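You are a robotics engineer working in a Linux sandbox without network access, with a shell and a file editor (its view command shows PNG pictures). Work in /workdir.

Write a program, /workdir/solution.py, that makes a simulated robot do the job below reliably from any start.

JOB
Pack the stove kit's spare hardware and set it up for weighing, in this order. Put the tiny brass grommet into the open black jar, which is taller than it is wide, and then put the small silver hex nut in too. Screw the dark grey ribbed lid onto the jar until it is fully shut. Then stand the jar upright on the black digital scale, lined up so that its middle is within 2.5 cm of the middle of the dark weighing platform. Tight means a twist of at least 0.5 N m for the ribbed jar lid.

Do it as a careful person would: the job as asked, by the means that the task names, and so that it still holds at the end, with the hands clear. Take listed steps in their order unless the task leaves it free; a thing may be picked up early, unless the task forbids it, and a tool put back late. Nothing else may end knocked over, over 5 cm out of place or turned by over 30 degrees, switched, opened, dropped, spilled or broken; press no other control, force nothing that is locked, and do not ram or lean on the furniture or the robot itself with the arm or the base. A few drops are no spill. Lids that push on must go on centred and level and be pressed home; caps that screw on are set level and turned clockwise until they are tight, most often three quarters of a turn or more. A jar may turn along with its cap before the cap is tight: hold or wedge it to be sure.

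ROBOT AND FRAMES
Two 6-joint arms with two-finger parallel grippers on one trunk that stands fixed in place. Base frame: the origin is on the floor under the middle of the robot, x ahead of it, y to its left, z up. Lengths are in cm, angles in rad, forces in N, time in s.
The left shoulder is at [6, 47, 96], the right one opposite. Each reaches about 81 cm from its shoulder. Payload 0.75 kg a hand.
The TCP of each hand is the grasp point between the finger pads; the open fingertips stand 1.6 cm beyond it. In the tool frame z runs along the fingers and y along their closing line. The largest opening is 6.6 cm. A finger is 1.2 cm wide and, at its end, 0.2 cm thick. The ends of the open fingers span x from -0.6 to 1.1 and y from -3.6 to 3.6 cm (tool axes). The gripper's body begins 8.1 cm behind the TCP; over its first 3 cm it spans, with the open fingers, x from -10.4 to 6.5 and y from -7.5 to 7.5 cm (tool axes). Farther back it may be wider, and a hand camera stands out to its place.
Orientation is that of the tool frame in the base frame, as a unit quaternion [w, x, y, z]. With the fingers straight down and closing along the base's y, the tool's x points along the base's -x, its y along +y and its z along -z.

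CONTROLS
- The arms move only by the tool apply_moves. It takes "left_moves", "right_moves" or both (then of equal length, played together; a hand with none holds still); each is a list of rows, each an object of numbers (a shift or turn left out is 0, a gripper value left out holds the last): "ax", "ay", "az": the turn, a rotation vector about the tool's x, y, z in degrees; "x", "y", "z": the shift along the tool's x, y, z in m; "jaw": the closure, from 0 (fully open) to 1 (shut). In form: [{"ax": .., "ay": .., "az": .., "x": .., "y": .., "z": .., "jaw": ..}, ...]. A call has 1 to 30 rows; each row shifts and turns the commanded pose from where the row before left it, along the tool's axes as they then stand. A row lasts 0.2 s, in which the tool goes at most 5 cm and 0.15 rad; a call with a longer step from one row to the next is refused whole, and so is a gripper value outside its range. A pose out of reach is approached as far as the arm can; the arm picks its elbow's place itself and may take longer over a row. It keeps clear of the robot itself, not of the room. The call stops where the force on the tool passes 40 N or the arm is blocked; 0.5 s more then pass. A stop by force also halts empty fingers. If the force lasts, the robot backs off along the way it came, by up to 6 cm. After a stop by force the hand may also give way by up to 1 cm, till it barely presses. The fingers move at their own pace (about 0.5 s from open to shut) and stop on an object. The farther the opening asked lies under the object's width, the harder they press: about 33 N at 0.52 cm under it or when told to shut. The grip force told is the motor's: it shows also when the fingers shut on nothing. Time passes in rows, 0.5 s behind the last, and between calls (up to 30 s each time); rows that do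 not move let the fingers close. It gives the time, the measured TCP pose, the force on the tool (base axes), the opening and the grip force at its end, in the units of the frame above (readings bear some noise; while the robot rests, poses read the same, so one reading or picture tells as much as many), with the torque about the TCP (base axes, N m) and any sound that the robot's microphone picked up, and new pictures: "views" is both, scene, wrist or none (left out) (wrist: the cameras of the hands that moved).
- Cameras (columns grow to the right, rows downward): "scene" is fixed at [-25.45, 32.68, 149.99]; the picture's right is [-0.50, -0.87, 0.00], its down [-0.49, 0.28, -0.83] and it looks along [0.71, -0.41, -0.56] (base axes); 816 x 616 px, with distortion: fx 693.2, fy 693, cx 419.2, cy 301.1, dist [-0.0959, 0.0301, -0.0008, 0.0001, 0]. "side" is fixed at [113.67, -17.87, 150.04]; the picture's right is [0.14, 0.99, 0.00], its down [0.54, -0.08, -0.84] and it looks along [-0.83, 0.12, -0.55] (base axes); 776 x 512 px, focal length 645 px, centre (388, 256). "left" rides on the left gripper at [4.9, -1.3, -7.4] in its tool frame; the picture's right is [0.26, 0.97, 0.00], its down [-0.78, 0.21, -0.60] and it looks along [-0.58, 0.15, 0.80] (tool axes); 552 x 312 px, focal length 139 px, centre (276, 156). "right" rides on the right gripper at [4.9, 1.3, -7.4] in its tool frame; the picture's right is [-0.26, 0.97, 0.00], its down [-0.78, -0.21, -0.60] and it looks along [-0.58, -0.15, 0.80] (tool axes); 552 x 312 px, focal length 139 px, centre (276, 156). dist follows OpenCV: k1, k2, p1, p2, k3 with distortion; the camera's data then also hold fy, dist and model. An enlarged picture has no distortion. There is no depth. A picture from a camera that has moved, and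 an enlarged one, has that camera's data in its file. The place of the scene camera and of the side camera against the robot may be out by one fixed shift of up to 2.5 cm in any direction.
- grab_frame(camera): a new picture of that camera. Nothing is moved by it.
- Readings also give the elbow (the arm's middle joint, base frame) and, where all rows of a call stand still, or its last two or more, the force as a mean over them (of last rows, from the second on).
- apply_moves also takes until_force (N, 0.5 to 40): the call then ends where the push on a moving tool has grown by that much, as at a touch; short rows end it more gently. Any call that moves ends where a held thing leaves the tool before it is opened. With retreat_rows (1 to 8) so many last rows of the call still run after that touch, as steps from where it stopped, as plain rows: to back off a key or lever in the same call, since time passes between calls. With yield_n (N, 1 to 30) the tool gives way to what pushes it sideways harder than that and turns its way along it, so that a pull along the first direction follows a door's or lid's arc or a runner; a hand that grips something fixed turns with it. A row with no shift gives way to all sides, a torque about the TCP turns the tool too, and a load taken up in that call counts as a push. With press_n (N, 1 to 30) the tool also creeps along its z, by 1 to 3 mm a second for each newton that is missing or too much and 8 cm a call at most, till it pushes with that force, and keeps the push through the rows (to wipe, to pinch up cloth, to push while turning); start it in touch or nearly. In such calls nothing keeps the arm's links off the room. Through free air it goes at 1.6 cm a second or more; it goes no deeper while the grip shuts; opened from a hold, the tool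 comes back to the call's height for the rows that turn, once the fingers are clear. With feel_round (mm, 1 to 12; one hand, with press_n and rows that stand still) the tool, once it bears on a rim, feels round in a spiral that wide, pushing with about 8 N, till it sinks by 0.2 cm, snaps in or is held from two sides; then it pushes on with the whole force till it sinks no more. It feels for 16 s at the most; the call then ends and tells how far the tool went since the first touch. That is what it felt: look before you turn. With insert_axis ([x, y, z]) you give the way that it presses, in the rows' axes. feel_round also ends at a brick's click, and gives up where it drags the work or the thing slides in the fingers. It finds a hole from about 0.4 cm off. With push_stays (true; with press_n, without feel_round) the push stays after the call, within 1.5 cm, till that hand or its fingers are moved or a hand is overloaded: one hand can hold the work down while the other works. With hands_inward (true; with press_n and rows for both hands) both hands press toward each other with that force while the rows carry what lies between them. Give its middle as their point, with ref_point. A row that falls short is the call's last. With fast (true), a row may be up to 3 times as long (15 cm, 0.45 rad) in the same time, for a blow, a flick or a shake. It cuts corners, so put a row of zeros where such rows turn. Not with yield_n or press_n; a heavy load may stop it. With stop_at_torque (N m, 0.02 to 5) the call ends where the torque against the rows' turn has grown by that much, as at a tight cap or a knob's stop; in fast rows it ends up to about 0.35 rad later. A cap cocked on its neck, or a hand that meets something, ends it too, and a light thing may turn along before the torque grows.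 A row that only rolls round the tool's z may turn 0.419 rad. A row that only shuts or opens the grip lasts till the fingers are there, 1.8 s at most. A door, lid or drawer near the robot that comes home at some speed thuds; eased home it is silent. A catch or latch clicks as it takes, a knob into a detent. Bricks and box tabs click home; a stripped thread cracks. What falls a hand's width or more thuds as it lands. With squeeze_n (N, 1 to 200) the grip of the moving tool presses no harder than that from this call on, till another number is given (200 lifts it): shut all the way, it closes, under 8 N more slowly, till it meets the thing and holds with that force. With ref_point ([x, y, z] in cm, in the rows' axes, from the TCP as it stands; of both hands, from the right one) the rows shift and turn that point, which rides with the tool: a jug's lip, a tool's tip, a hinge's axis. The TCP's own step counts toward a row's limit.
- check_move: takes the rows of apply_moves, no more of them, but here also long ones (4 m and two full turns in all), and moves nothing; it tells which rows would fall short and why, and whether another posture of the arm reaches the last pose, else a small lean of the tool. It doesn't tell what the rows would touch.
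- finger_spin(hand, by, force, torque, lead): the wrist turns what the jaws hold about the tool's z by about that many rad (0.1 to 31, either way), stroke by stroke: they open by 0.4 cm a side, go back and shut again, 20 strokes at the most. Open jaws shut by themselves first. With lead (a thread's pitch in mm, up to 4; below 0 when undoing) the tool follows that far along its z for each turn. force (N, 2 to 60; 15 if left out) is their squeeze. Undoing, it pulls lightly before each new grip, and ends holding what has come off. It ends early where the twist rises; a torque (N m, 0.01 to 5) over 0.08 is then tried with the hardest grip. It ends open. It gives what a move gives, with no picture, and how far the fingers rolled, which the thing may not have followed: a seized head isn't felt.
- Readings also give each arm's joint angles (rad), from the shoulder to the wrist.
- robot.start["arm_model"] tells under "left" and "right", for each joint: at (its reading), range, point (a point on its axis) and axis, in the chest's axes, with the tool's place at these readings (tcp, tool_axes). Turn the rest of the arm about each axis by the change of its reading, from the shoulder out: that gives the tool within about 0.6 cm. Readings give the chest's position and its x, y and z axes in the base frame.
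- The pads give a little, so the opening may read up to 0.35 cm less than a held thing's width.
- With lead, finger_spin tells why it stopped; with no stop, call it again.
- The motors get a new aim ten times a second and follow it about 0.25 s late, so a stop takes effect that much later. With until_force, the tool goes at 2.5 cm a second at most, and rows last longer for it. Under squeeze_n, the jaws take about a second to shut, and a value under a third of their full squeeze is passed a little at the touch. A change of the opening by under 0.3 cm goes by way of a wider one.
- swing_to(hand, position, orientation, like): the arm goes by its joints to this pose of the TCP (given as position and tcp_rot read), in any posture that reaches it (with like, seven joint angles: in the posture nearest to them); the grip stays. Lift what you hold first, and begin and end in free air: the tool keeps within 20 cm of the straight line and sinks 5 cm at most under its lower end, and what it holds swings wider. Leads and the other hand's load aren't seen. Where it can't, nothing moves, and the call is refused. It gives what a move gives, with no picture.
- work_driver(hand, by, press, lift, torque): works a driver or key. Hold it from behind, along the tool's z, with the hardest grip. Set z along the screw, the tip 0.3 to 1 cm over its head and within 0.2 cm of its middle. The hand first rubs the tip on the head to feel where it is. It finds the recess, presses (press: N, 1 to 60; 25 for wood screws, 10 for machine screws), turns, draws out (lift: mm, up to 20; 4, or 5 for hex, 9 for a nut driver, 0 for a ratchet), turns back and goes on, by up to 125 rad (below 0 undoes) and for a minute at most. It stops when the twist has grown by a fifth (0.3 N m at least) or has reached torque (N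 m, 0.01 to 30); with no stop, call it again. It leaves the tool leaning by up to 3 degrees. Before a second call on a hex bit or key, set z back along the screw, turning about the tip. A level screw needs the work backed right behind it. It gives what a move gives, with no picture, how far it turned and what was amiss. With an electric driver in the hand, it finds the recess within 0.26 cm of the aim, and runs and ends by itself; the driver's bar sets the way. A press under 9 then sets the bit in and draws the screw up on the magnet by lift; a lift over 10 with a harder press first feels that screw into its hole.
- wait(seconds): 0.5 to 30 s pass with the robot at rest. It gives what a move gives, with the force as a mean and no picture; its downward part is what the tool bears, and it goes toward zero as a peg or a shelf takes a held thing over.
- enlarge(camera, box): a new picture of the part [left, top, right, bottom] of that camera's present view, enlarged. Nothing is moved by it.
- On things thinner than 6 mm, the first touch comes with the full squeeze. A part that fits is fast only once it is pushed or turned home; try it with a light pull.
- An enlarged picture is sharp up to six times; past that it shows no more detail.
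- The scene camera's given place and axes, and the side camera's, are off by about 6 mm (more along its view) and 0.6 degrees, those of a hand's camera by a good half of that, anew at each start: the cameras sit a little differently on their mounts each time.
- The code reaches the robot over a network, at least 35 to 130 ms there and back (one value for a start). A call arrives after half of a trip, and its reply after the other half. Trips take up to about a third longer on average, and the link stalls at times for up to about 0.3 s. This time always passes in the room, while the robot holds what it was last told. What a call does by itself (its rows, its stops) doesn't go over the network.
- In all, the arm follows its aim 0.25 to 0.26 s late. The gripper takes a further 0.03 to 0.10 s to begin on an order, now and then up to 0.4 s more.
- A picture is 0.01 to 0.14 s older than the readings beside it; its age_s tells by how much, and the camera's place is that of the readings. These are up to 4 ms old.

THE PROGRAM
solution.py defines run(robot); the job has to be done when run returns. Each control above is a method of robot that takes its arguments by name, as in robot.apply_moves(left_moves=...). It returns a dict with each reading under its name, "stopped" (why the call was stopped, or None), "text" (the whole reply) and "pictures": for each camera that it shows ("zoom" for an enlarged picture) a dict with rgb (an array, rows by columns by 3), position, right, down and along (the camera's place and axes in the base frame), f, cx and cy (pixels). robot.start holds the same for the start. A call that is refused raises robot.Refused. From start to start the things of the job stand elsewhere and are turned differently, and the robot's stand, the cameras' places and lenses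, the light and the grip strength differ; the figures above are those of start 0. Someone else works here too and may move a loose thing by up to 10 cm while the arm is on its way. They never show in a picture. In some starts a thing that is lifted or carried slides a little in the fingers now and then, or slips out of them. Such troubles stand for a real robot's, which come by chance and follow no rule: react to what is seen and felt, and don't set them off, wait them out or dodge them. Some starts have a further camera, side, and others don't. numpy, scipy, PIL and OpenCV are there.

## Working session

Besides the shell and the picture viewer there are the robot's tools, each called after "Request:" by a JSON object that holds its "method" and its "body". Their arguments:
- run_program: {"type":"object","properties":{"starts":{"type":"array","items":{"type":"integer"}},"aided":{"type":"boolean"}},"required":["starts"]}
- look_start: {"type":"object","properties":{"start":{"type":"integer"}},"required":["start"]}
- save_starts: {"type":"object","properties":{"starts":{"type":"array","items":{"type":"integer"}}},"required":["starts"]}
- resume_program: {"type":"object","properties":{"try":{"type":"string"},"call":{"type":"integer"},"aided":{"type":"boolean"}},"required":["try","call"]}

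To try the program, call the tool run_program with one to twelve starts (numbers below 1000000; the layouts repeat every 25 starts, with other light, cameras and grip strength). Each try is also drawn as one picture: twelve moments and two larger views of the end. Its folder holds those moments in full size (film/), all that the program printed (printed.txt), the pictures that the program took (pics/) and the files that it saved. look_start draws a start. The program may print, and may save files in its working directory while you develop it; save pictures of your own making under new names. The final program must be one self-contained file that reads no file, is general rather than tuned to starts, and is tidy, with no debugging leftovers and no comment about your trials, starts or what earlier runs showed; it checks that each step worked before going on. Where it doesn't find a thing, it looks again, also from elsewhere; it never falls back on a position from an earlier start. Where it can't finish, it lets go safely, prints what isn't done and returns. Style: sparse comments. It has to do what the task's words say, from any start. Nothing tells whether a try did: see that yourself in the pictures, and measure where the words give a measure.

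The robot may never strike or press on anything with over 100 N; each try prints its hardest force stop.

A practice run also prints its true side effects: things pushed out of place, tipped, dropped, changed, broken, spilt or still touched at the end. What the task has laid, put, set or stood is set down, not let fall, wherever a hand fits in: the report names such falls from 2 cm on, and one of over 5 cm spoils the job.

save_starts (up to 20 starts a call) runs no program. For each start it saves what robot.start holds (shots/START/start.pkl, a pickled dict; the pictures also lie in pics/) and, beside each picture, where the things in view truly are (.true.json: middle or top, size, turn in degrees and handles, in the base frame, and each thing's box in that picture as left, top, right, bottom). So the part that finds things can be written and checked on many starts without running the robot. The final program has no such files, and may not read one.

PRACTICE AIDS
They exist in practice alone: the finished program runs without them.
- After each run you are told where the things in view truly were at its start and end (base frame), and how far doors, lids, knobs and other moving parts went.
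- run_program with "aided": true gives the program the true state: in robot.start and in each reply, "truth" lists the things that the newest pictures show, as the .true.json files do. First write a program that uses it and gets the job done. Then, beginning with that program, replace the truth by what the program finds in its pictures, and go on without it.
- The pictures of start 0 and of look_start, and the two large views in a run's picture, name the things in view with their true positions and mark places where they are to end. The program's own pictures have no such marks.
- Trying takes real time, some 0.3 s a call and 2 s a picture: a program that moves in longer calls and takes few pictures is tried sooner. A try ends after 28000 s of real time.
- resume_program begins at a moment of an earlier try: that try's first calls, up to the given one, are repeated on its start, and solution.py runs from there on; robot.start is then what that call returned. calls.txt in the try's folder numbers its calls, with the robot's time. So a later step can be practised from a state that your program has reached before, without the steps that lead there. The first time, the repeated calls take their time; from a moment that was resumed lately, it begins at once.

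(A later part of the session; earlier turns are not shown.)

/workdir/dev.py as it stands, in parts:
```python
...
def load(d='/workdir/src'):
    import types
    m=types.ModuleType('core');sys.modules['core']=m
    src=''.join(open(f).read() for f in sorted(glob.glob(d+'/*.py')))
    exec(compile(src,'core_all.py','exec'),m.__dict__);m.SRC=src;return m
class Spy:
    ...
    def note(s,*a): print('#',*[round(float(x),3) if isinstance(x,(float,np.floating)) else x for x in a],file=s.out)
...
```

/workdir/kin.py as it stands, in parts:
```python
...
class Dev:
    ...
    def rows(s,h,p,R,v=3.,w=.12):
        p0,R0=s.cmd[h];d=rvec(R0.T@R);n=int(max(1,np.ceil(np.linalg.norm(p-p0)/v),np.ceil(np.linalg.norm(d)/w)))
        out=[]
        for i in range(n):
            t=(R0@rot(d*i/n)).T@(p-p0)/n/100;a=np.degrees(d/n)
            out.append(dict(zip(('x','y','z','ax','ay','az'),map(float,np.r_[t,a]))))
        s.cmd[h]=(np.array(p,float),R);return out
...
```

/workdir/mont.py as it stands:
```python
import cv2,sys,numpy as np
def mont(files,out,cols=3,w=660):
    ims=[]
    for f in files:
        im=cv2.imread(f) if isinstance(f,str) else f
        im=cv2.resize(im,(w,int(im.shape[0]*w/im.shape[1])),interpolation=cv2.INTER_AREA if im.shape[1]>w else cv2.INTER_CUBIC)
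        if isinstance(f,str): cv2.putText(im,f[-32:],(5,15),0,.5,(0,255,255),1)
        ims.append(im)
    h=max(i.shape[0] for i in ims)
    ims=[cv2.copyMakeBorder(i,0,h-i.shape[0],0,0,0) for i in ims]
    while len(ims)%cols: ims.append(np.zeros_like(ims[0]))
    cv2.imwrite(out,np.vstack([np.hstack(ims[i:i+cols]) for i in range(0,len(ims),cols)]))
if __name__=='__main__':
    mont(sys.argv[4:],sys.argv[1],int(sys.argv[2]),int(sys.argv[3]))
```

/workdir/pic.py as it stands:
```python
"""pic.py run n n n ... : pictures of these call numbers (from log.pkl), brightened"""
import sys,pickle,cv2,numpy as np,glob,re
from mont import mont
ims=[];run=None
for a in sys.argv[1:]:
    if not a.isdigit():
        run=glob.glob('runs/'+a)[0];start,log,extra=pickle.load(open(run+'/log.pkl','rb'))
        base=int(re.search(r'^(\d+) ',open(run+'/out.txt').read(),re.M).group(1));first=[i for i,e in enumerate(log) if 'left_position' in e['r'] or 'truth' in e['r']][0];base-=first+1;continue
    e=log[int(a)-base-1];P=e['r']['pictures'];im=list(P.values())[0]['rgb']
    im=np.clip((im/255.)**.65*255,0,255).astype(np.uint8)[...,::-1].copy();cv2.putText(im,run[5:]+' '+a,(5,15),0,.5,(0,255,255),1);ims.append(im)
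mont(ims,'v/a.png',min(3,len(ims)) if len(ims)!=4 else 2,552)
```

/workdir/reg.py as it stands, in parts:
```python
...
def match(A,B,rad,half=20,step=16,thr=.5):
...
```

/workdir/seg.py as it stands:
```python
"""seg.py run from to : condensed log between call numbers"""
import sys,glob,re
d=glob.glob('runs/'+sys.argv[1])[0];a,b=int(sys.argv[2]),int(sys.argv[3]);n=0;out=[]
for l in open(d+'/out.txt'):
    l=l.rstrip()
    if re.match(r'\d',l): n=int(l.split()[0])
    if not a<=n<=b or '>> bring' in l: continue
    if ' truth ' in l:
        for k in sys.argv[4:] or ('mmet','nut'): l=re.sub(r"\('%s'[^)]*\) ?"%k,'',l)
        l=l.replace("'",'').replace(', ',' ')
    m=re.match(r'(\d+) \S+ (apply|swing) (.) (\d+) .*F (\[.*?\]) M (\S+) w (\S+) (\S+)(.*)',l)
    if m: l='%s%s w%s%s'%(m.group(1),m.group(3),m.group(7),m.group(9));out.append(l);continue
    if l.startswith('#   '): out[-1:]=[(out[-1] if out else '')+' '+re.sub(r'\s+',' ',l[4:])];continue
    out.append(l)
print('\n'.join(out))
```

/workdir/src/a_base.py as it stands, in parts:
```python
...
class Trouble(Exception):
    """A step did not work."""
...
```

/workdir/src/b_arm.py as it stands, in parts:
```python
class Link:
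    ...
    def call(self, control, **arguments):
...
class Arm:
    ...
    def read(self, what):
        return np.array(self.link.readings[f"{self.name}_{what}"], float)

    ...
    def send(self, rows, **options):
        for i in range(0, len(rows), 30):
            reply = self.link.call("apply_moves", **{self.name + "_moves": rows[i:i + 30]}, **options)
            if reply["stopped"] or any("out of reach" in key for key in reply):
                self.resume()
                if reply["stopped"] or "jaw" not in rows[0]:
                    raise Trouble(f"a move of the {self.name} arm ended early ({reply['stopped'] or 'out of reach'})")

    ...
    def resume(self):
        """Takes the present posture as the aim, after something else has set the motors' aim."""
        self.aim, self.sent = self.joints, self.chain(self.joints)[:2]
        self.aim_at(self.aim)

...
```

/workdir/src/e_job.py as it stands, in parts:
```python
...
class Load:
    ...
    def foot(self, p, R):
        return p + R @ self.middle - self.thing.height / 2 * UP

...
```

```bash
cd /workdir && python seg.py 024_start209 128 150 nut mmet; awk '$1+0>=144 && $1+0<=148' runs/024_start209/out.txt | cut -c1-200
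```

```text
128r w5.4 miss [-0.1 -0. 0.29] 0.005 h 3.113 q5 1.253
# >> lower_lid right
# >> over_jar right 6 -0.002
129r w5.4 miss [-0.02 -0.06 -0.03] 0.002 h 13.026 q5 1.536
130r w5.4 miss [ 0.12 -0.09 0.1 ] 0.005 h 13.887 q5 1.627
131 truth ( jar [33.1 -3.0 89.8] 34.0 0) ( lid [36.3 -2.2 98.7] -74.0 5)
# cand jar [33.2 -3. ] 0.85 [24.  4.] 0.27
# trace 132 [ 0.196  0.191 -0.032] 0.828
133r w5.4 miss [-0.08 0.1 0.26] 0.009 h 13.962 q5 1.569
134 truth ( jar [33.1 -3.0 89.8] 34.0 0) ( lid [35.1 0.1 98.9] -71.0 9)
# cand jar [33.4 -3. ] 0.86 [23.6  5. ] 0.29
# trace 135 [ 0.064  0.108 -0.142] 1.0
136 truth ( jar [33.1 -3.0 89.8] 34.0 0) ( lid [35.1 0.1 98.9] -71.0 9)
# trace 137 [-0.109 -0.042 -0.164  0.002] 0.893
138r w5.4 miss [-0.01 -0.05 0.07] 0.005 h 11.006 q5 1.573 settled [-0.01 -0.05 0.07] 0.005
139r w5.4 miss [-0.02 -0.07 -0.46] 0.008 h 10.54 q5 1.553
140r w5.4
141r w5.4 settled [0.04 0.04 0.12] 0.006
# >> lower right [33.46 -2.89 92.67] 1.000
142r w5.4 miss [-0.03 -0.01 -0.16] 0.004 h 9.643 q5 1.531
143r w5.4 miss [0.1 0.09 0.19] 0.005 h 8.986 q5 1.515
144r w5.4 miss [0. 0.07 0.04] 0.004 h 8.835 q5 1.506
145r w5.4 miss [-0.02 0.03 -0.08] 0.005 h 8.656 q5 1.497
146r w5.4 miss [ 0.02 -0. -0.23] 0.005 h 8.507 q5 1.491
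# lowered 0.028
147r w6.59
# >> lid_is_level right 1.014
148r w6.59 miss [ 0.07 0.1 -0.07] 0.003 h 11.972 q5 1.613
149 truth ( jar [31.7 -2.3 89.8] 36.0 0) ( lid [31.7 -2.3 93.4] -70.0 0)
# trace 150 [ 0.11   0.099 -0.01 ] 0.0
# trace 150 [-1.459  0.723  0.118 -0.    -0.   ] 0.937
# CHECKPOINT 4 call 150 time 226.0
# >> tighten
144 218.8 apply r 4  [33.47, -3.18, 94.48] F [-5.3, -10.4, -6.8] M 0.04 w 5.4 21.6
145 220.2 apply r 4  [33.53, -3.14, 94.34] F [-6.8, -12.4, -6.6] M 0.03 w 5.4 21.9
146 221.6 apply r 4  [33.54, -3.09, 94.2] F [-1.5, -3.2, -0.8] M 0.05 w 5.4 21.6
147 222.8 apply r 2  [33.55, -3.09, 94.21] F [-2.8, -4.2, -2.7] M -0.01 w 6.59 0.1
148 226.0 apply r 13  [33.45, -3.31, 97.67] F [-2.4, -2.4, -3.1] M -0.04 w 6.59 0.1
```

```bash
cd /workdir && cat > t_moves.py <<'E'
import sys,glob,re,numpy as np
for d in sorted(sum((glob.glob('runs/'+a) for a in sys.argv[1:]),[])):
    last={};ctx=[];o=[]
    try: L=open(d+'/out.txt').read().split('\n')
    except: continue
    for l in L:
        if l.startswith('# >> '): ctx.append(l.split()[2])
        if ' truth ' in l:
            for n,p,y,t in re.findall(r"\('([^']*)', (\[.*?\]), (\S+), (\S+)\)",l):
                p=np.array(eval(p))
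                if n in last and n==' jar':
                    q,k=last[n];m=np.hypot(*(p-q)[:2])
                    if m>0.7 and not {'carry','set_down','turn_lid'}&set(ctx[k:]) and p[2]<90 and q[2]<90: o.append('%s@%s %.1f %s'%(n,l.split()[0],m,ctx[k-1:]))
                last[n]=p,len(ctx)
    if o: print(d[5:],*o)
E
python t_moves.py '01[4-9]*' '02*'
```

```text
014_start5  jar@244 1.7 ['turn_lid']
024_start209  jar@149 1.6 ['over_jar', 'lower', 'lid_is_level']
```

```bash
cd /workdir && python pic.py 024_start209 136 149 150; ls runs/024_start209/film; python - <<'E'
import pickle,numpy as np
s,log,ex=pickle.load(open('/workdir/runs/024_start209/log.pkl','rb'))
for i in range(143,149):
    e=log[i];r=e['r'];print(i+1,e['n'],{k:v for k,v in r.items() if k in('right_position','right_tcp_rot','right_gripper_width')})
    if 'truth' in r:
        T=r['truth'];T=T.get('things',T) if isinstance(T,dict) else T
        print([(t['name'],t['centre']) for t in T if 'jar' in t['name']])
print(log[147]['k'])
E
```

```text
00_0s.png
01_20s.png
02_47s.png
03_97s.png
04_118s.png
05_142s.png
06_177s.png
07_210s.png
08_246s.png
09_288s.png
10_362s.png
11_407s.png
144 apply_moves {'right_position': [33.47, -3.18, 94.48], 'right_tcp_rot': [0.004, -0.508, 0.861, -0.027], 'right_gripper_width': 5.4}
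[('black parts jar', [33.1, -3.1, 89.8]), ('ribbed jar lid', [33.0, -3.1, 93.7])]
145 apply_moves {'right_position': [33.53, -3.14, 94.34], 'right_tcp_rot': [0.005, -0.508, 0.861, -0.027], 'right_gripper_width': 5.4}
[('black parts jar', [33.1, -3.0, 89.8]), ('ribbed jar lid', [33.1, -3.0, 93.6])]
146 apply_moves {'right_position': [33.54, -3.09, 94.2], 'right_tcp_rot': [0.006, -0.508, 0.861, -0.027], 'right_gripper_width': 5.4}
[('black parts jar', [33.2, -3.0, 89.9]), ('ribbed jar lid', [33.1, -3.0, 93.4])]
147 apply_moves {'right_position': [33.55, -3.09, 94.21], 'right_tcp_rot': [0.006, -0.508, 0.861, -0.027], 'right_gripper_width': 6.59}
[('black parts jar', [32.6, -2.6, 89.8]), ('ribbed jar lid', [32.7, -2.6, 93.4])]
148 apply_moves {'right_position': [33.45, -3.31, 97.67], 'right_tcp_rot': [0.007, 0.725, -0.688, 0.028], 'right_gripper_width': 6.59}
[('black parts jar', [31.7, -2.3, 89.8]), ('ribbed jar lid', [31.7, -2.3, 93.4])]
149 grab_frame {}
[('black parts jar', [31.7, -2.3, 89.8]), ('ribbed jar lid', [31.7, -2.3, 93.4])]
{'right_moves': [{'x': -0.0002823708019405135, 'y': -0.0013740285907187712, 'z': -0.02370366905654994, 'ax': 0.06046951357438166, 'ay': -1.2852560553383496, 'az': 0.18129088386108125}, {'x': 0.00047172960713555206, 'y': -0.0007369271225667387, 'z': -0.012018515480525595, 'ax': 0.005855105772142365, 'ay': 0.015714178995251783, 'az': 0.11225508441344334}, {'x': 0.0004834961478365305, 'y': -0.0007226460835526279, 'z': -0.01200464435703576, 'ax': 0.001385046181012909, 'ay': 0.01742207018096183, 'az': 0.11678894652755217}, {'x': 0.0, 'y': 0.0, 'z': 0.0, 'ax': 0.0, 'ay': 0.0, 'az': 0.0}, {'x': 0.0, 'y': 0.0, 'z': 0.0, 'ax': 0.0, 'ay': 0.0, 'az': 0.0}, {'x': -0.0005396764443523491, 'y': 0.001002565260379092, 'z': 0.019768601820272548, 'ax': -0.19941247915367008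, 'ay': 2.2257847929531165, 'az': -6.632964296418702}, {'x': -1.011044050336977e-05, 'y': 1.481999061899367e-06, 'z': 1.4640448718257011e-05, 'ax': -0.006054785221885669, 'ay': 0.054493773223416475, 'az': -6.403864313343162}, {'x': -1.0260273179914121e-05, 'y': 3.099485354319496e-07, 'z': 1.4578105011479596e-05, 'ax': -0.012056526482529212, 'ay': 0.05339558045814189, 'az': -6.403878673816623}, {'x': -1.0279470407909878e-05, 'y': -8.684729453139572e-07, 'z': 1.4530299006366028e-05, 'ax': -0.017920873242670457, 'ay': 0.05170618091086828, 'az': -6.403885725261779}, {'x': -1.0165901392352602e-05, 'y': -2.0447480224266594e-06, 'z': 1.4489973883763856e-05, 'ax': -0.023556366765728223, 'ay': 0.049376064913341886, 'az': -6.403893186392928}, {'x': 0.0, 'y': 0.0, 'z': 0.0, 'ax': 0.0, 'ay': 0.0, 'az': 0.0}, {'x': 0.0, 'y': 0.0, 'z': 0.0, 'ax': 0.0, 'ay': 0.0, 'az': 0.0}, {'x': 0.0012441813150541345, 'y': 0.00034230429240210213, 'z': -0.007990239628354988, 'ax': 0.48970988810833765, 'ay': -0.7252315853210686, 'az': 0.16083307924002355}]}
```

View /workdir/v/a.png

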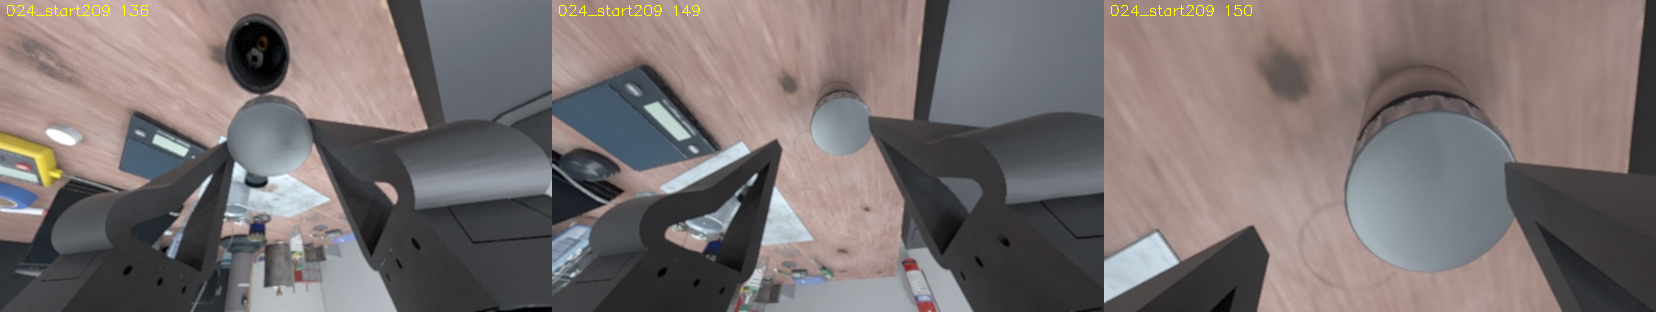

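```bash
cd /workdir && cat > t_nut.py <<'E'
import sys,glob,re,pickle,numpy as np
for d in sorted(sum((glob.glob('runs/'+a) for a in sys.argv[1:]),[])):
    L=open(d+'/out.txt').read().split('\n');on=0;o=[]
    for l in L:
        if l.startswith('# >> take'): on=l.split()[4] in('nut','grommet');o.append('|'+l.split()[4][0]) if on else 0;last=None
        m=re.match(r'(\d+) (\S+) apply (.) (\d+) .* w (\S+) (\S+)',l)
        if on and m:
            w=float(m.group(5))
            if w<2.5:
                if last is None or abs(w-last)>.03: o.append('%.2f'%w)
                if last is not None and (w>last+.3 or w<.3): on=0;o[-1]='' if w>.3 else 'LOST'
                last=w
    print(d[5:],*o)
E
python t_nut.py '021*' '023*' '024*'; awk '$1+0>=86 && $1+0<=92' runs/021_start51/out.txt | cut -c1-200; awk '$1+0>=55 && $1+0<=60' runs/021_start12/out.txt | cut -c1-200;  awk '$1+0>=87 && $1+0<=92' runs/024_start211/out.txt | cut -c1-200
```

```text
021_start1 |g 1.24  |n 1.82 
021_start12 |g 1.21 LOST |g 1.23 1.17  |n 1.84 
021_start26 |g 1.21  |n 1.85 1.77 
021_start37 |g 1.20  |n 1.81 
021_start40 |g 1.21  |n 1.61 
021_start43 |g 1.21  |n 1.79 
021_start48 |g 1.24  |n 1.75 
021_start51 |g 1.23  |n 1.82 1.76 LOST |n 1.79 
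021_start54 |g 1.22 1.12  |n 1.77 1.74 1.96 
021_start62 |g 1.21  |n 1.82 
023_start1 |g 1.24  |n 1.80 
023_start12 |g 1.22  |n 1.81 
023_start40 |g 1.18  |n 1.60 1.66 1.62 LOST
023_start41 |g 1.24 1.18  |n 1.79 
023_start42 |g 1.15  |n 1.61 
023_start44 |g 1.23  |n 1.60 
023_start45 |g 1.23 1.47 LOST |n 1.80 
023_start46 |g 1.18  |n 1.81 
023_start47 |g 1.20  |n 1.78 1.58 
023_start51 |g 1.23  |n 1.83 
024_start200 |g 1.21  |n 1.82 
024_start201 |g 1.23  |n 1.83 1.77 
024_start202 |g 1.23  |n 1.60 
024_start203 |g 1.27  |n 1.58 
024_start204 |g 1.20  |n 1.79 
024_start205 |g 1.23  |n 1.57 
024_start206 |g 1.22  |n 1.80 
024_start207 |g 1.26  |n 1.79 1.73 
024_start208 |g 1.24  |n 1.59 
024_start209 |g 1.21 1.46 1.51 0.30 |n 1.72 
024_start210 |g 1.21  |n 1.59 
024_start211 |g 1.23  |n 1.78 LOST |n 1.77 
87 143.2 apply l 6  [26.5, 8.15, 87.52] F [2.8, -9.2, 8.0] M -0.03 w 3.21 1.6
88 145.3 apply l 2  [26.54, 8.15, 87.53] F [-2.3, 3.8, 0.6] M 0.01 w 1.82 7.9
89 146.9 apply l 5  [26.45, 8.31, 88.43] F [1.0, -4.5, -1.5] M 0.0 w 1.82 7.3
90 148.9 apply l 7  [26.45, 8.33, 98.88] F [1.2, -3.1, 0.0] M -0.01 w 1.76 6.6
91 152.5 apply l 15  [36.38, 8.45, 98.39] F [-6.7, 8.5, -5.5] M 0.04 w 0.0 21.7 !! heard: thud stopped in row 15 (left hand): the held thing left the tool; the commanded pose is now the measured one
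92 153.3 swing l 0  [36.38, 8.44, 98.4] F [-6.6, 8.2, -5.0] M -0.01 w 0.0 21.7
56 104.5 apply l 6  [36.58, 37.49, 87.63] F [-3.6, 1.6, 1.0] M -0.01 w 3.18 0.0
57 106.8 apply l 2  [36.68, 37.56, 87.62] F [-5.2, 3.2, 0.2] M -0.07 w 1.21 7.8
58 108.4 apply l 5  [36.54, 37.57, 88.62] F [0.3, -0.6, -1.8] M -0.04 w 1.2 7.7
59 109.8 apply l 7  [36.82, 37.63, 95.24] F [2.0, 0.3, 5.9] M 0.0 w 0.0 19.1 !! stopped in row 5 (left hand): the held thing left the tool; the commanded pose is now the measured one
60 110.6 swing l 0  [36.81, 37.7, 95.18] F [1.5, 1.2, -2.0] M 0.01 w 0.0 19.1
87 153.0 apply l 6  [26.01, 8.57, 87.77] F [3.6, -4.8, 11.7] M 0.0 w 3.09 0.1
88 154.4 apply l 4  [26.07, 8.52, 87.79] F [2.0, -2.3, 2.3] M 0.02 w 3.17 0.1
89 156.4 apply l 2  [26.02, 8.56, 87.79] F [-0.5, 3.6, -0.1] M 0.01 w 1.78 7.9
90 158.1 apply l 5  [25.91, 8.57, 88.5] F [3.6, -5.2, -2.2] M -0.01 w 1.78 7.9
91 160.0 apply l 6  [25.99, 8.41, 98.85] F [-3.8, 7.3, -4.0] M 0.03 w 0.0 0.1 !! stopped in row 6 (left hand): the held thing left the tool; the commanded pose is now the measured one
92 160.8 swing l 0  [25.99, 8.41, 98.86] F [2.7, -2.5, 1.9] M -0.01 w 0.0 0.0
```

```bash
cd /workdir && cat > drop.py <<'E'
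import numpy as np
def hook(C,spy,names=('grommet','nut','lid','jar','closed jar'),seed=0):
    rng=np.random.default_rng(int(abs(spy.start['left_position'][0]*1000+spy.start['pictures']['left']['rgb'].sum()))%100000+seed)
    due={n:int(rng.choice([2,3,3,3,4])) for n in names};send=C.Arm.send
    def g(arm,rows,**o):
        n=arm.load.thing.name if arm.load else None
        if n in due and 'jaw' not in rows[0]:
            due[n]-=1
            if due[n]==0:
                del due[n];k=int(rng.integers(2,max(3,min(len(rows),29))))
                send(arm,rows[:k],**o);spy.note('FORCED DROP',n,'row',k,'of',len(rows),arm.load.foot(*arm.pose))
                w=arm.opening
                arm.link.call('apply_moves',**{arm.name+'_moves':[{'jaw':float(max(0,1-(w+.6)/6.6))},{},{},{}]})
                arm.link.call('apply_moves',**{arm.name+'_moves':[{'jaw':1.},{}]})
                arm.resume();raise C.Trouble('forced drop')
        return send(arm,rows,**o)
    C.Arm.send=g
E
cat > solution.py <<'E'
import sys; sys.path.insert(0,'/workdir')
import dev,drop
def run(robot): dev.run(robot,hook=drop.hook)
E
```

```text
(no output)
```

Request:
{"method": "run_program", "body": {"starts": [212,213,214,215,216,217,218,219,220,221], "aided": true}}

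```text
start 212: the program ran to its end; ended at 1021 s after 752 calls; force stops 0; side effects: none; picture: runs/025_start212/film.png
truly, at the start (base frame, cm): brass grommet middle [36.1, 37.6, 86.4], turned -47.0 degrees; black parts jar middle [32.3, 16.9, 89.8], turned 93.0 degrees; nut middle [28.2, 11.3, 86.4], turned 171.0 degrees; scale platform top [62.2, 14.0, 87.8], turned -90.0 degrees; shallow black cup middle [52.8, 31.6, 87.1], turned -90.0 degrees; scale power button middle [54.2, 18.3, 87.6], slid to -0.0 (shut 0.0, open 0.2); sponge middle [54.0, -31.5, 87.6]; ribbed jar lid middle [43.0, 3.0, 86.8], turned -90.0 degrees; aluminium pot middle [61.1, 31.3, 89.1], turned -90.0 degrees; scale tare button middle [54.2, 9.7, 87.6], slid to -0.0 (shut 0.0, open 0.2); aluminium heat sheet middle [59.4, 38.0, 86.1], turned -90.0 degrees; black digital scale middle [60.0, 14.0, 86.9], turned -90.0 degrees
truly, at the end (base frame, cm): brass grommet middle [28.0, 18.3, 86.8], turned -9.0 degrees; black parts jar middle [27.8, 18.6, 89.8], turned 84.0 degrees; nut middle [26.7, 19.3, 86.8], turned 92.0 degrees; scale platform top [62.2, 14.0, 87.8], turned -90.0 degrees; shallow black cup middle [52.8, 31.6, 87.1], turned -90.0 degrees; ribbed jar lid middle [35.0, 9.7, 86.8], turned 154.0 degrees; sponge middle [54.0, -31.5, 87.6]; teaspoon middle [50.5, -15.0, 86.7], turned -87.0 degrees; scale power button middle [54.2, 18.3, 87.6], slid to -0.0 (shut 0.0, open 0.2); aluminium heat sheet middle [59.4, 38.0, 86.1], turned -90.0 degrees; aluminium pot middle [61.1, 31.3, 89.1], turned -90.0 degrees; small mesh pot stand middle [63.9, 41.8, 88.0], turned -62.0 degrees; scale tare button middle [54.2, 9.7, 87.6], slid to -0.0 (shut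 0.0, open 0.2)
truly, parts that move: scale power button slides from 0 (shut) to 2 (open) mm: -0 at the start, -0 to -0 on the way, -0 at the end; scale tare button slides from 0 (shut) to 2 (open) mm: -0 at the start, -0 to -0 on the way, -0 at the end; thermometer power button slides from 0 (shut) to 2 (open) mm: -0 at the start, -0 to -0 on the way, -0 at the end; thermometer unit button slides from 0 (shut) to 2 (open) mm: -0 at the start, -0 to -0 on the way, -0 at the end
Trouble: forced drop.
Trouble: the grommet lies on the bench.
Trouble: forced drop.
Trouble: the nut lies on the bench.
Trouble: the nut isn't where it was.
Trouble: the nut isn't where it was.
Trouble: forced drop.
Trouble: forced drop.
Trouble: the lid doesn't go onto the jar.
Trouble: the lid doesn't go onto the jar.
Trouble: the lid doesn't go onto the jar.
Trouble: the lid doesn't go onto the jar.
Trouble: the lid doesn't go onto the jar.
Trouble: the lid doesn't go onto the jar.
Not done: setting the lid on; screwing the lid tight; standing the jar on the scale.

start 213: the program ran to its end; ended at 539 s after 358 calls; force stops 0; side effects: none; picture: runs/025_start213/film.png
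truly, at the start (base frame, cm): brass grommet middle [29.4, 14.4, 86.4], turned -30.0 degrees; black parts jar middle [36.5, 19.3, 89.8], turned -3.0 degrees; nut middle [26.8, 17.9, 86.4], turned -34.0 degrees; scale platform top [62.2, 14.0, 87.8], turned -90.0 degrees; shallow black cup middle [52.8, 31.6, 87.1], turned -90.0 degrees; scale power button middle [54.2, 18.3, 87.6], slid to -0.0 (shut 0.0, open 0.2); sponge middle [54.0, -31.5, 87.6]; aluminium pot middle [61.1, 31.3, 89.1], turned -90.0 degrees; ribbed jar lid middle [43.0, 3.0, 86.8], turned -90.0 degrees; aluminium heat sheet middle [59.4, 38.0, 86.1], turned -90.0 degrees; scale tare button middle [54.2, 9.7, 87.6], slid to -0.0 (shut 0.0, open 0.2); black digital scale middle [60.0, 14.0, 86.9], turned -90.0 degrees; small mesh pot stand middle [63.9, 41.8, 88.0], turned -62.0 degrees
truly, at the end (base frame, cm): brass grommet middle [36.4, 19.3, 86.8], turned -14.0 degrees; black parts jar middle [36.5, 19.3, 89.8], turned -3.0 degrees; nut middle [29.5, 13.9, 86.8], turned 118.0 degrees; scale platform top [62.2, 14.0, 87.8], turned -90.0 degrees; shallow black cup middle [52.8, 31.6, 87.1], turned -90.0 degrees; sponge middle [54.0, -31.5, 87.6]; teaspoon middle [50.5, -15.0, 86.7], turned -87.0 degrees; scale power button middle [54.2, 18.3, 87.6], slid to -0.0 (shut 0.0, open 0.2); aluminium heat sheet middle [59.4, 38.0, 86.1], turned -90.0 degrees; aluminium pot middle [61.1, 31.3, 89.1], turned -90.0 degrees; ribbed jar lid middle [43.0, 3.0, 86.8], turned -90.0 degrees; small mesh pot stand middle [63.9, 41.8, 88.0], turned -62.0 degrees; scale tare button middle [54.2, 9.7, 87.6], slid to -0.0 (shut 0.0, open 0.2)
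truly, parts that move: scale power button slides from 0 (shut) to 2 (open) mm: -0 at the start, -0 to -0 on the way, -0 at the end; scale tare button slides from 0 (shut) to 2 (open) mm: -0 at the start, -0 to -0 on the way, -0 at the end; thermometer power button slides from 0 (shut) to 2 (open) mm: -0 at the start, -0 to -0 on the way, -0 at the end; thermometer unit button slides from 0 (shut) to 2 (open) mm: -0 at the start, -0 to -0 on the way, -0 at the end; kit bin lid turns from 0 (shut) to 110 (open) degrees: -0 at the start, -0 to -0 on the way, -0 at the end
Trouble: forced drop.
Trouble: forced drop.
Trouble: the nut lies on the bench.
Trouble: the nut isn't where it was.
Trouble: the nut wasn't found.
Not done: putting the nut into the jar; setting the lid on; screwing the lid tight; standing the jar on the scale.

start 214: the program ran to its end; ended at 654 s after 453 calls; force stops 0; side effects: rivet jar tipped; picture: runs/025_start214/film.png
truly, at the start (base frame, cm): brass grommet middle [34.4, 25.8, 86.4], turned -109.0 degrees; black parts jar middle [38.6, 19.2, 89.8], turned -74.0 degrees; nut middle [22.8, 7.7, 86.4], turned 53.0 degrees; scale platform top [62.2, 14.0, 87.8], turned -90.0 degrees; shallow black cup middle [52.8, 31.6, 87.1], turned -90.0 degrees; aluminium heat sheet middle [59.4, 38.0, 86.1], turned -90.0 degrees; aluminium pot middle [61.1, 31.3, 89.1], turned -90.0 degrees; small mesh pot stand middle [63.9, 41.8, 88.0], turned -62.0 degrees; scale power button middle [54.2, 18.3, 87.6], slid to -0.0 (shut 0.0, open 0.2); sponge middle [54.0, -31.5, 87.6]; thermometer probe middle [75.6, 27.2, 98.1], turned -90.0 degrees; flat brown burner middle [71.5, 48.5, 86.7], turned -30.0 degrees; clear water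 bottle middle [75.2, 27.9, 95.8], turned -90.0 degrees; silver snuffer cap middle [74.9, 42.1, 86.9], turned -90.0 degrees; black digital scale middle [60.0, 14.0, 86.9], turned -90.0 degrees; scale tare button middle [54.2, 9.7, 87.6], slid to -0.0 (shut 0.0, open 0.2)
truly, at the end (base frame, cm): brass grommet middle [45.7, 15.8, 86.7], turned -170.0 degrees; black parts jar middle [44.6, 16.1, 88.8], turned -107.0 degrees; nut middle [47.5, 15.4, 87.2], turned -107.0 degrees; scale platform top [62.2, 14.0, 87.8], turned -90.0 degrees; ribbed jar lid middle [41.4, 17.0, 88.8], turned 73.0 degrees; shallow black cup middle [52.8, 31.6, 87.1], turned -90.0 degrees; sponge middle [54.0, -31.5, 87.6]; teaspoon middle [50.5, -15.0, 86.7], turned -87.0 degrees; scale power button middle [54.2, 18.3, 87.6], slid to -0.0 (shut 0.0, open 0.2); aluminium heat sheet middle [59.4, 38.0, 86.1], turned -90.0 degrees; aluminium pot middle [61.1, 31.3, 89.1], turned -90.0 degrees; small mesh pot stand middle [63.9, 41.8, 88.0], turned -62.0 degrees; scale tare button middle [54.2, 9.7, 87.6], slid to -0.0 (shut 0.0, open 0.2)
truly, parts that move: scale power button slides from 0 (shut) to 2 (open) mm: -0 at the start, -0 to -0 on the way, -0 at the end; scale tare button slides from 0 (shut) to 2 (open) mm: -0 at the start, -0 to -0 on the way, -0 at the end; thermometer power button slides from 0 (shut) to 2 (open) mm: -0 at the start, -0 to -0 on the way, -0 at the end; thermometer unit button slides from 0 (shut) to 2 (open) mm: -0 at the start, -0 to -0 on the way, -0 at the end
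Trouble: forced drop.
Trouble: forced drop.
Trouble: the nut lies on the bench.
Trouble: forced drop.
Trouble: forced drop.
Trouble: forced drop.
Trouble: the closed jar wasn't found.
Not done: standing the jar on the scale.

start 215: the program ran to its end; ended at 729 s after 567 calls; force stops 0; side effects: none; picture: runs/025_start215/film.png
truly, at the start (base frame, cm): brass grommet middle [27.6, -11.9, 86.4], turned -42.0 degrees; black parts jar middle [41.7, -10.6, 89.8], turned -172.0 degrees; nut middle [25.3, -16.0, 86.4], turned -51.0 degrees; scale platform top [62.2, -16.0, 87.8], turned -90.0 degrees; lighter trigger middle [51.7, 54.0, 88.1], slid to -0.0 (shut 0.0, open 0.3); teaspoon middle [50.5, -45.0, 86.7], turned -87.0 degrees; green long lighter middle [51.9, 51.3, 87.0], turned -86.0 degrees; ribbed jar lid middle [43.0, -27.0, 86.8], turned -90.0 degrees; enamel mug middle [60.0, -42.0, 90.0], turned -120.0 degrees; stopwatch start button middle [61.7, 54.2, 87.8], slid to -0.0 (shut 0.0, open 0.2); stopwatch reset button middle [62.2, 56.5, 87.8], slid to -0.0 (shut 0.0, open 0.2); sponge middle [54.0, -61.5, 87.6]; square mesh trivet middle [59.5, 34.5, 86.1], turned -82.0 degrees; grey stopwatch middle [63.5, 55.0, 86.8], turned -102.0 degrees; aluminium pot lid middle [64.5, 45.5, 87.0], turned -90.0 degrees; scale tare button middle [54.2, -20.3, 87.6], slid to -0.0 (shut 0.0, open 0.2)
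truly, at the end (base frame, cm): brass grommet middle [40.8, -9.5, 86.8], turned 161.0 degrees; black parts jar middle [41.7, -10.5, 89.8], turned -172.0 degrees; nut middle [44.5, -7.5, 86.4], turned -74.0 degrees; scale platform top [62.2, -16.0, 87.8], turned -90.0 degrees; ribbed jar lid middle [43.0, -27.0, 86.8], turned -90.0 degrees; teaspoon middle [50.5, -45.0, 86.7], turned -87.0 degrees; scale tare button middle [54.2, -20.3, 87.6], slid to -0.0 (shut 0.0, open 0.2); lighter trigger middle [51.7, 54.0, 88.1], slid to -0.0 (shut 0.0, open 0.3); enamel mug middle [60.0, -42.0, 90.0], turned -120.0 degrees; green long lighter middle [51.9, 51.3, 87.0], turned -86.0 degrees; square mesh trivet middle [59.5, 34.5, 86.1], turned -82.0 degrees; scale power button middle [54.2, -11.7, 87.6], slid to -0.0 (shut 0.0, open 0.2); sponge middle [54.0, -61.5, 87.6]; white bottle cap middle [64.0, -29.5, 86.7], turned -90.0 degrees; black digital scale middle [60.0, -16.0, 86.9], turned -90.0 degrees
truly, parts that move: lighter trigger slides from 0 (shut) to 3 (open) mm: -0 at the start, -0 to -0 on the way, -0 at the end; stopwatch start button slides from 0 (shut) to 2 (open) mm: -0 at the start, -0 to -0 on the way, -0 at the end; stopwatch reset button slides from 0 (shut) to 2 (open) mm: -0 at the start, -0 to -0 on the way, -0 at the end; scale tare button slides from 0 (shut) to 2 (open) mm: -0 at the start, -0 to -0 on the way, -0 at the end; scale power button slides from 0 (shut) to 2 (open) mm: -0 at the start, -0 to -0 on the way, -0 at the end; thermometer power button slides from 0 (shut) to 2 (open) mm: -0 at the start, -0 to -0 on the way, -0 at the end; thermometer unit button slides from 0 (shut) to 2 (open) mm: -0 at the start, -0 to -0 on the way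, -0 at the end; kit bin lid turns from 0 (shut) to 110 (open) degrees: -0 at the start, -0 to -0 on the way, -0 at the end
Trouble: forced drop.
Trouble: forced drop.
Trouble: the nut lies on the bench.
Trouble: the nut isn't where it was.
Trouble: the nut isn't where it was.
Trouble: the nut isn't where it was.
Trouble: the nut isn't where it was.
Trouble: the nut isn't where it was.
Trouble: the nut isn't where it was.
Trouble: the nut isn't where it was.
Not done: putting the nut into the jar; setting the lid on; screwing the lid tight; standing the jar on the scale.

start 216: the program ran to its end; ended at 664 s after 480 calls; force stops 0; side effects: none; picture: runs/025_start216/film.png
truly, at the start (base frame, cm): brass grommet middle [33.1, 19.3, 86.4], turned -96.0 degrees; black parts jar middle [42.8, 13.2, 89.8], turned 89.0 degrees; nut middle [31.4, 0.8, 86.4], turned -38.0 degrees; scale platform top [62.2, 14.0, 87.8], turned -90.0 degrees; shallow black cup middle [52.8, 31.6, 87.1], turned -90.0 degrees; ribbed jar lid middle [43.0, 3.0, 86.8], turned -90.0 degrees; aluminium pot middle [61.1, 31.3, 89.1], turned -90.0 degrees; aluminium heat sheet middle [59.4, 38.0, 86.1], turned -90.0 degrees; scale power button middle [54.2, 18.3, 87.6], slid to -0.0 (shut 0.0, open 0.2); teaspoon middle [50.5, -15.0, 86.7], turned -87.0 degrees; small mesh pot stand middle [63.9, 41.8, 88.0], turned -62.0 degrees; scale tare button middle [54.2, 9.7, 87.6], slid to -0.0 (shut 0.0, open 0.2); enamel mug middle [60.0, -12.0, 90.0], turned -120.0 degrees; black digital scale middle [60.0, 14.0, 86.9], turned -90.0 degrees; thermometer probe middle [75.6, 27.2, 98.1], turned -90.0 degrees; clear water bottle middle [75.2, 27.9, 95.8], turned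 -90.0 degrees
truly, at the end (base frame, cm): brass grommet middle [42.8, 13.3, 86.8], turned -93.0 degrees; black parts jar middle [42.7, 13.3, 89.8], turned 88.0 degrees; nut middle [41.5, 13.6, 87.2], turned 79.0 degrees; scale platform top [62.2, 14.0, 87.8], turned -90.0 degrees; shallow black cup middle [52.8, 31.6, 87.1], turned -90.0 degrees; sponge middle [54.0, -31.5, 87.6]; teaspoon middle [50.5, -15.0, 86.7], turned -87.0 degrees; scale power button middle [54.2, 18.3, 87.6], slid to -0.0 (shut 0.0, open 0.2); aluminium heat sheet middle [59.4, 38.0, 86.1], turned -90.0 degrees; aluminium pot middle [61.1, 31.3, 89.1], turned -90.0 degrees; small mesh pot stand middle [63.9, 41.8, 88.0], turned -62.0 degrees; scale tare button middle [54.2, 9.7, 87.6], slid to -0.0 (shut 0.0, open 0.2)
truly, parts that move: scale power button slides from 0 (shut) to 2 (open) mm: -0 at the start, -0 to -0 on the way, -0 at the end; scale tare button slides from 0 (shut) to 2 (open) mm: -0 at the start, -0 to -0 on the way, -0 at the end; thermometer power button slides from 0 (shut) to 2 (open) mm: -0 at the start, -0 to -0 on the way, -0 at the end; thermometer unit button slides from 0 (shut) to 2 (open) mm: -0 at the start, -0 to -0 on the way, -0 at the end
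Trouble: forced drop.
Trouble: forced drop.
Trouble: the nut lies on the bench.
Trouble: forced drop.
Trouble: the lid isn't where it was.
Trouble: the lid isn't where it was.
Trouble: the lid isn't where it was.
Trouble: the lid isn't where it was.
Trouble: the lid isn't where it was.
Trouble: the lid isn't where it was.
Trouble: the lid isn't where it was.
Not done: setting the lid on; screwing the lid tight; standing the jar on the scale.

start 217: the program ran to its end; ended at 439 s after 331 calls; force stops 0; side effects: none; picture: runs/025_start217/film.png
truly, at the start (base frame, cm): brass grommet middle [42.7, 29.1, 86.4], turned 143.0 degrees; black parts jar middle [35.5, 18.9, 89.8], turned -72.0 degrees; nut middle [28.8, 15.0, 86.4], turned 141.0 degrees; scale platform top [67.2, 19.0, 87.8], turned -90.0 degrees; shallow black cup middle [57.8, 36.6, 87.1], turned -90.0 degrees; aluminium heat sheet middle [64.4, 43.0, 86.1], turned -90.0 degrees; aluminium pot middle [66.1, 36.3, 89.1], turned -90.0 degrees; scale power button middle [59.2, 23.3, 87.6], slid to -0.0 (shut 0.0, open 0.2); small mesh pot stand middle [68.9, 46.8, 88.0], turned -62.0 degrees; scale tare button middle [59.2, 14.7, 87.6], slid to -0.0 (shut 0.0, open 0.2); ribbed jar lid middle [48.0, 8.0, 86.8], turned -90.0 degrees; black digital scale middle [65.0, 19.0, 86.9], turned -90.0 degrees
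truly, at the end (base frame, cm): brass grommet middle [39.6, 19.3, 86.4], turned 132.0 degrees; black parts jar middle [35.5, 18.9, 89.8], turned -72.0 degrees; nut middle [28.8, 15.0, 86.4], turned 141.0 degrees; scale platform top [67.2, 19.0, 87.8], turned -90.0 degrees; shallow black cup middle [57.8, 36.6, 87.1], turned -90.0 degrees; sponge middle [59.0, -26.5, 87.6]; scale power button middle [59.2, 23.3, 87.6], slid to -0.0 (shut 0.0, open 0.2); ribbed jar lid middle [48.0, 8.0, 86.8], turned -90.0 degrees
truly, parts that move: scale power button slides from 0 (shut) to 2 (open) mm: -0 at the start, -0 to -0 on the way, -0 at the end; scale tare button slides from 0 (shut) to 2 (open) mm: -0 at the start, -0 to -0 on the way, -0 at the end; thermometer power button slides from 0 (shut) to 2 (open) mm: -0 at the start, -0 to -0 on the way, -0 at the end; thermometer unit button slides from 0 (shut) to 2 (open) mm: -0 at the start, -0 to -0 on the way, -0 at the end
Trouble: forced drop.
Trouble: the grommet lies on the bench.
Trouble: the grommet isn't where it was.
Trouble: the grommet isn't where it was.
Trouble: the grommet isn't where it was.
Trouble: the grommet isn't where it was.
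Trouble: the grommet isn't where it was.
Trouble: the grommet isn't where it was.
Trouble: the grommet isn't where it was.
Not done: putting the grommet into the jar; putting the nut into the jar; setting the lid on; screwing the lid tight; standing the jar on the scale.

start 218: the program ran to its end; ended at 332 s after 221 calls; force stops 0; side effects: none; picture: runs/025_start218/film.png
truly, at the start (base frame, cm): brass grommet middle [38.3, 39.8, 86.4], turned -1.0 degrees; black parts jar middle [32.6, 18.6, 89.8], turned -20.0 degrees; nut middle [38.5, 14.4, 86.4], turned -93.0 degrees; scale platform top [62.2, 14.0, 87.8], turned -90.0 degrees; shallow black cup middle [52.8, 31.6, 87.1], turned -90.0 degrees; sponge middle [54.0, -31.5, 87.6]; scale power button middle [54.2, 18.3, 87.6], slid to -0.0 (shut 0.0, open 0.2); aluminium pot middle [61.1, 31.3, 89.1], turned -90.0 degrees; aluminium heat sheet middle [59.4, 38.0, 86.1], turned -90.0 degrees
truly, at the end (base frame, cm): brass grommet middle [32.4, 18.7, 86.8], turned -51.0 degrees; black parts jar middle [32.6, 18.6, 89.8], turned -19.0 degrees; nut middle [33.2, 18.6, 87.3], turned -18.0 degrees; scale platform top [62.2, 14.0, 87.8], turned -90.0 degrees; ribbed jar lid middle [32.1, 19.2, 93.8], turned -89.0 degrees; shallow black cup middle [52.8, 31.6, 87.1], turned -90.0 degrees; sponge middle [54.0, -31.5, 87.6]; teaspoon middle [50.5, -15.0, 86.7], turned -87.0 degrees; scale power button middle [54.2, 18.3, 87.6], slid to -0.0 (shut 0.0, open 0.2); aluminium heat sheet middle [59.4, 38.0, 86.1], turned -90.0 degrees; aluminium pot middle [61.1, 31.3, 89.1], turned -90.0 degrees; small mesh pot stand middle [63.9, 41.8, 88.0], turned -62.0 degrees
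truly, parts that move: scale power button slides from 0 (shut) to 2 (open) mm: -0 at the start, -0 to -0 on the way, -0 at the end; scale tare button slides from 0 (shut) to 2 (open) mm: -0 at the start, -0 to -0 on the way, -0 at the end; thermometer power button slides from 0 (shut) to 2 (open) mm: -0 at the start, -0 to -0 on the way, -0 at the end; thermometer unit button slides from 0 (shut) to 2 (open) mm: -0 at the start, -0 to -0 on the way, -0 at the end
Trouble: forced drop.
Trouble: forced drop.
Trouble: forced drop.
Trouble: the lid wasn't found.
Not done: setting the lid on; screwing the lid tight; standing the jar on the scale.

start 219: the program ran to its end; ended at 264 s after 163 calls; force stops 0; side effects: nut on the floor; picture: runs/025_start219/film.png
truly, at the start (base frame, cm): brass grommet middle [31.0, 31.8, 86.4], turned 22.0 degrees; black parts jar middle [28.6, 20.5, 89.8], turned -40.0 degrees; nut middle [22.5, 11.1, 86.4], turned 154.0 degrees; scale platform top [62.2, 19.0, 87.8], turned -90.0 degrees; shallow black cup middle [52.8, 36.6, 87.1], turned -90.0 degrees; scale power button middle [54.2, 23.3, 87.6], slid to -0.0 (shut 0.0, open 0.2); ribbed jar lid middle [43.0, 8.0, 86.8], turned -90.0 degrees; sponge middle [54.0, -26.5, 87.6]; aluminium pot middle [61.1, 36.3, 89.1], turned -90.0 degrees; aluminium heat sheet middle [59.4, 43.0, 86.1], turned -90.0 degrees; scale tare button middle [54.2, 14.7, 87.6], slid to -0.0 (shut 0.0, open 0.2)
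truly, at the end (base frame, cm): brass grommet middle [28.4, 20.7, 86.8], turned 25.0 degrees; black parts jar middle [28.5, 20.6, 89.8], turned -39.0 degrees; nut middle [79.6, 45.7, 0.4], turned 176.0 degrees; scale platform top [62.2, 19.0, 87.8], turned -90.0 degrees; shallow black cup middle [52.8, 36.6, 87.1], turned -90.0 degrees; sponge middle [54.0, -26.5, 87.6]; scale power button middle [54.2, 23.3, 87.6], slid to -0.0 (shut 0.0, open 0.2); ribbed jar lid middle [43.0, 8.0, 86.8], turned -90.0 degrees; aluminium pot middle [61.1, 36.3, 89.1], turned -90.0 degrees; aluminium heat sheet middle [59.4, 43.0, 86.1], turned -90.0 degrees; scale tare button middle [54.2, 14.7, 87.6], slid to -0.0 (shut 0.0, open 0.2); teaspoon middle [50.5, -10.0, 86.7], turned -87.0 degrees; black digital scale middle [60.0, 19.0, 86.9], turned -90.0 degrees
truly, parts that move: scale power button slides from 0 (shut) to 2 (open) mm: -0 at the start, -0 to -0 on the way, -0 at the end; scale tare button slides from 0 (shut) to 2 (open) mm: -0 at the start, -0 to -0 on the way, -0 at the end; thermometer power button slides from 0 (shut) to 2 (open) mm: -0 at the start, -0 to -0 on the way, -0 at the end; thermometer unit button slides from 0 (shut) to 2 (open) mm: -0 at the start, -0 to -0 on the way, -0 at the end
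Trouble: forced drop.
Trouble: the grommet lies on the bench.
Trouble: a move of the left arm ended early (stopped in row 5 (left hand): the held thing left the tool; the commanded pose is now the measured one).
Trouble: the nut wasn't found.
Not done: putting the nut into the jar; setting the lid on; screwing the lid tight; standing the jar on the scale.

start 220: the program ran to its end; ended at 271 s after 182 calls; force stops 0; side effects: none; picture: runs/025_start220/film.png
truly, at the start (base frame, cm): brass grommet middle [45.3, 26.1, 86.4], turned 170.0 degrees; black parts jar middle [44.7, 7.5, 89.8], turned -148.0 degrees; nut middle [33.7, -1.9, 86.4], turned -142.0 degrees; scale platform top [62.2, 9.0, 87.8], turned -90.0 degrees; ribbed jar lid middle [43.0, -2.0, 86.8], turned -90.0 degrees; scale tare button middle [54.2, 4.7, 87.6], slid to -0.0 (shut 0.0, open 0.2); scale power button middle [54.2, 13.3, 87.6], slid to -0.0 (shut 0.0, open 0.2); teaspoon middle [50.5, -20.0, 86.7], turned -87.0 degrees; shallow black cup middle [52.8, 26.6, 87.1], turned -90.0 degrees; enamel mug middle [60.0, -17.0, 90.0], turned -120.0 degrees; black digital scale middle [60.0, 9.0, 86.9], turned -90.0 degrees; white bottle cap middle [64.0, -4.5, 86.7], turned -90.0 degrees; aluminium pot middle [61.1, 26.3, 89.1], turned -90.0 degrees
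truly, at the end (base frame, cm): brass grommet middle [62.3, -3.7, 86.4], turned -110.0 degrees; black parts jar middle [44.7, 7.5, 89.8], turned -148.0 degrees; nut middle [33.7, -1.9, 86.4], turned -142.0 degrees; scale platform top [62.2, 9.0, 87.8], turned -90.0 degrees; sponge middle [54.0, -36.5, 87.6]; shallow black cup middle [52.8, 26.6, 87.1], turned -90.0 degrees; teaspoon middle [50.5, -20.0, 86.7], turned -87.0 degrees; aluminium heat sheet middle [59.4, 33.0, 86.1], turned -90.0 degrees; aluminium pot middle [61.1, 26.3, 89.1], turned -90.0 degrees; scale power button middle [54.2, 13.3, 87.6], slid to -0.0 (shut 0.0, open 0.2); small mesh pot stand middle [63.9, 36.8, 88.0], turned -62.0 degrees; ribbed jar lid middle [43.0, -2.0, 86.8], turned -90.0 degrees
truly, parts that move: scale tare button slides from 0 (shut) to 2 (open) mm: -0 at the start, -0 to -0 on the way, -0 at the end; scale power button slides from 0 (shut) to 2 (open) mm: -0 at the start, -0 to -0 on the way, -0 at the end; thermometer power button slides from 0 (shut) to 2 (open) mm: -0 at the start, -0 to -0 on the way, -0 at the end; thermometer unit button slides from 0 (shut) to 2 (open) mm: -0 at the start, -0 to -0 on the way, -0 at the end; kit bin lid turns from 0 (shut) to 110 (open) degrees: -0 at the start, -0 to -0 on the way, -0 at the end
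Trouble: forced drop.
Trouble: the grommet lies on the bench.
Trouble: the grommet isn't under the hand.
Trouble: the grommet isn't under the hand.
Trouble: the grommet isn't under the hand.
Trouble: the grommet isn't under the hand.
Trouble: the grommet isn't under the hand.
Trouble: the grommet isn't under the hand.
Trouble: the grommet isn't under the hand.
Not done: putting the grommet into the jar; putting the nut into the jar; setting the lid on; screwing the lid tight; standing the jar on the scale.

start 221: the program ran to its end; ended at 961 s after 703 calls; force stops 0; side effects: none; picture: runs/025_start221/film.png
truly, at the start (base frame, cm): brass grommet middle [31.0, 27.2, 86.4], turned -149.0 degrees; black parts jar middle [43.0, 10.6, 89.8], turned 1.0 degrees; nut middle [27.6, 10.3, 86.4], turned -90.0 degrees; scale platform top [67.2, 14.0, 87.8], turned -90.0 degrees; ribbed jar lid middle [48.0, 3.0, 86.8], turned -90.0 degrees; teaspoon middle [55.5, -15.0, 86.7], turned -87.0 degrees; scale power button middle [59.2, 18.3, 87.6], slid to -0.0 (shut 0.0, open 0.2); shallow black cup middle [57.8, 31.6, 87.1], turned -90.0 degrees; scale tare button middle [59.2, 9.7, 87.6], slid to -0.0 (shut 0.0, open 0.2); enamel mug middle [65.0, -12.0, 90.0], turned -120.0 degrees
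truly, at the end (base frame, cm): brass grommet middle [43.2, 10.3, 86.8], turned -26.0 degrees; black parts jar middle [43.5, 10.1, 89.8], turned 2.0 degrees; nut middle [43.8, 9.9, 87.3], turned -159.0 degrees; scale platform top [67.2, 14.0, 87.8], turned -90.0 degrees; shallow black cup middle [57.8, 31.6, 87.1], turned -90.0 degrees; sponge middle [59.0, -31.5, 87.6]; ribbed jar lid middle [32.7, 2.9, 86.8], turned -35.0 degrees; teaspoon middle [55.5, -15.0, 86.7], turned -87.0 degrees; scale power button middle [59.2, 18.3, 87.6], slid to -0.0 (shut 0.0, open 0.2); aluminium heat sheet middle [64.4, 37.9, 86.1], turned -90.0 degrees
truly, parts that move: scale power button slides from 0 (shut) to 2 (open) mm: -0 at the start, -0 to -0 on the way, -0 at the end; scale tare button slides from 0 (shut) to 2 (open) mm: -0 at the start, -0 to -0 on the way, -0 at the end; thermometer unit button slides from 0 (shut) to 2 (open) mm: -0 at the start, -0 to -0 on the way, -0 at the end; thermometer power button slides from 0 (shut) to 2 (open) mm: -0 at the start, -0 to -0 on the way, -0 at the end
Trouble: forced drop.
Trouble: the grommet lies on the bench.
Trouble: forced drop.
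Trouble: forced drop.
Trouble: the lid doesn't go onto the jar.
Trouble: the lid doesn't go onto the jar.
Trouble: the lid doesn't go onto the jar.
Trouble: the lid doesn't go onto the jar.
Trouble: the lid doesn't go onto the jar.
Trouble: the lid doesn't go onto the jar.
Trouble: the lid doesn't go onto the jar.
Not done: setting the lid on; screwing the lid tight; standing the jar on the scale.
```

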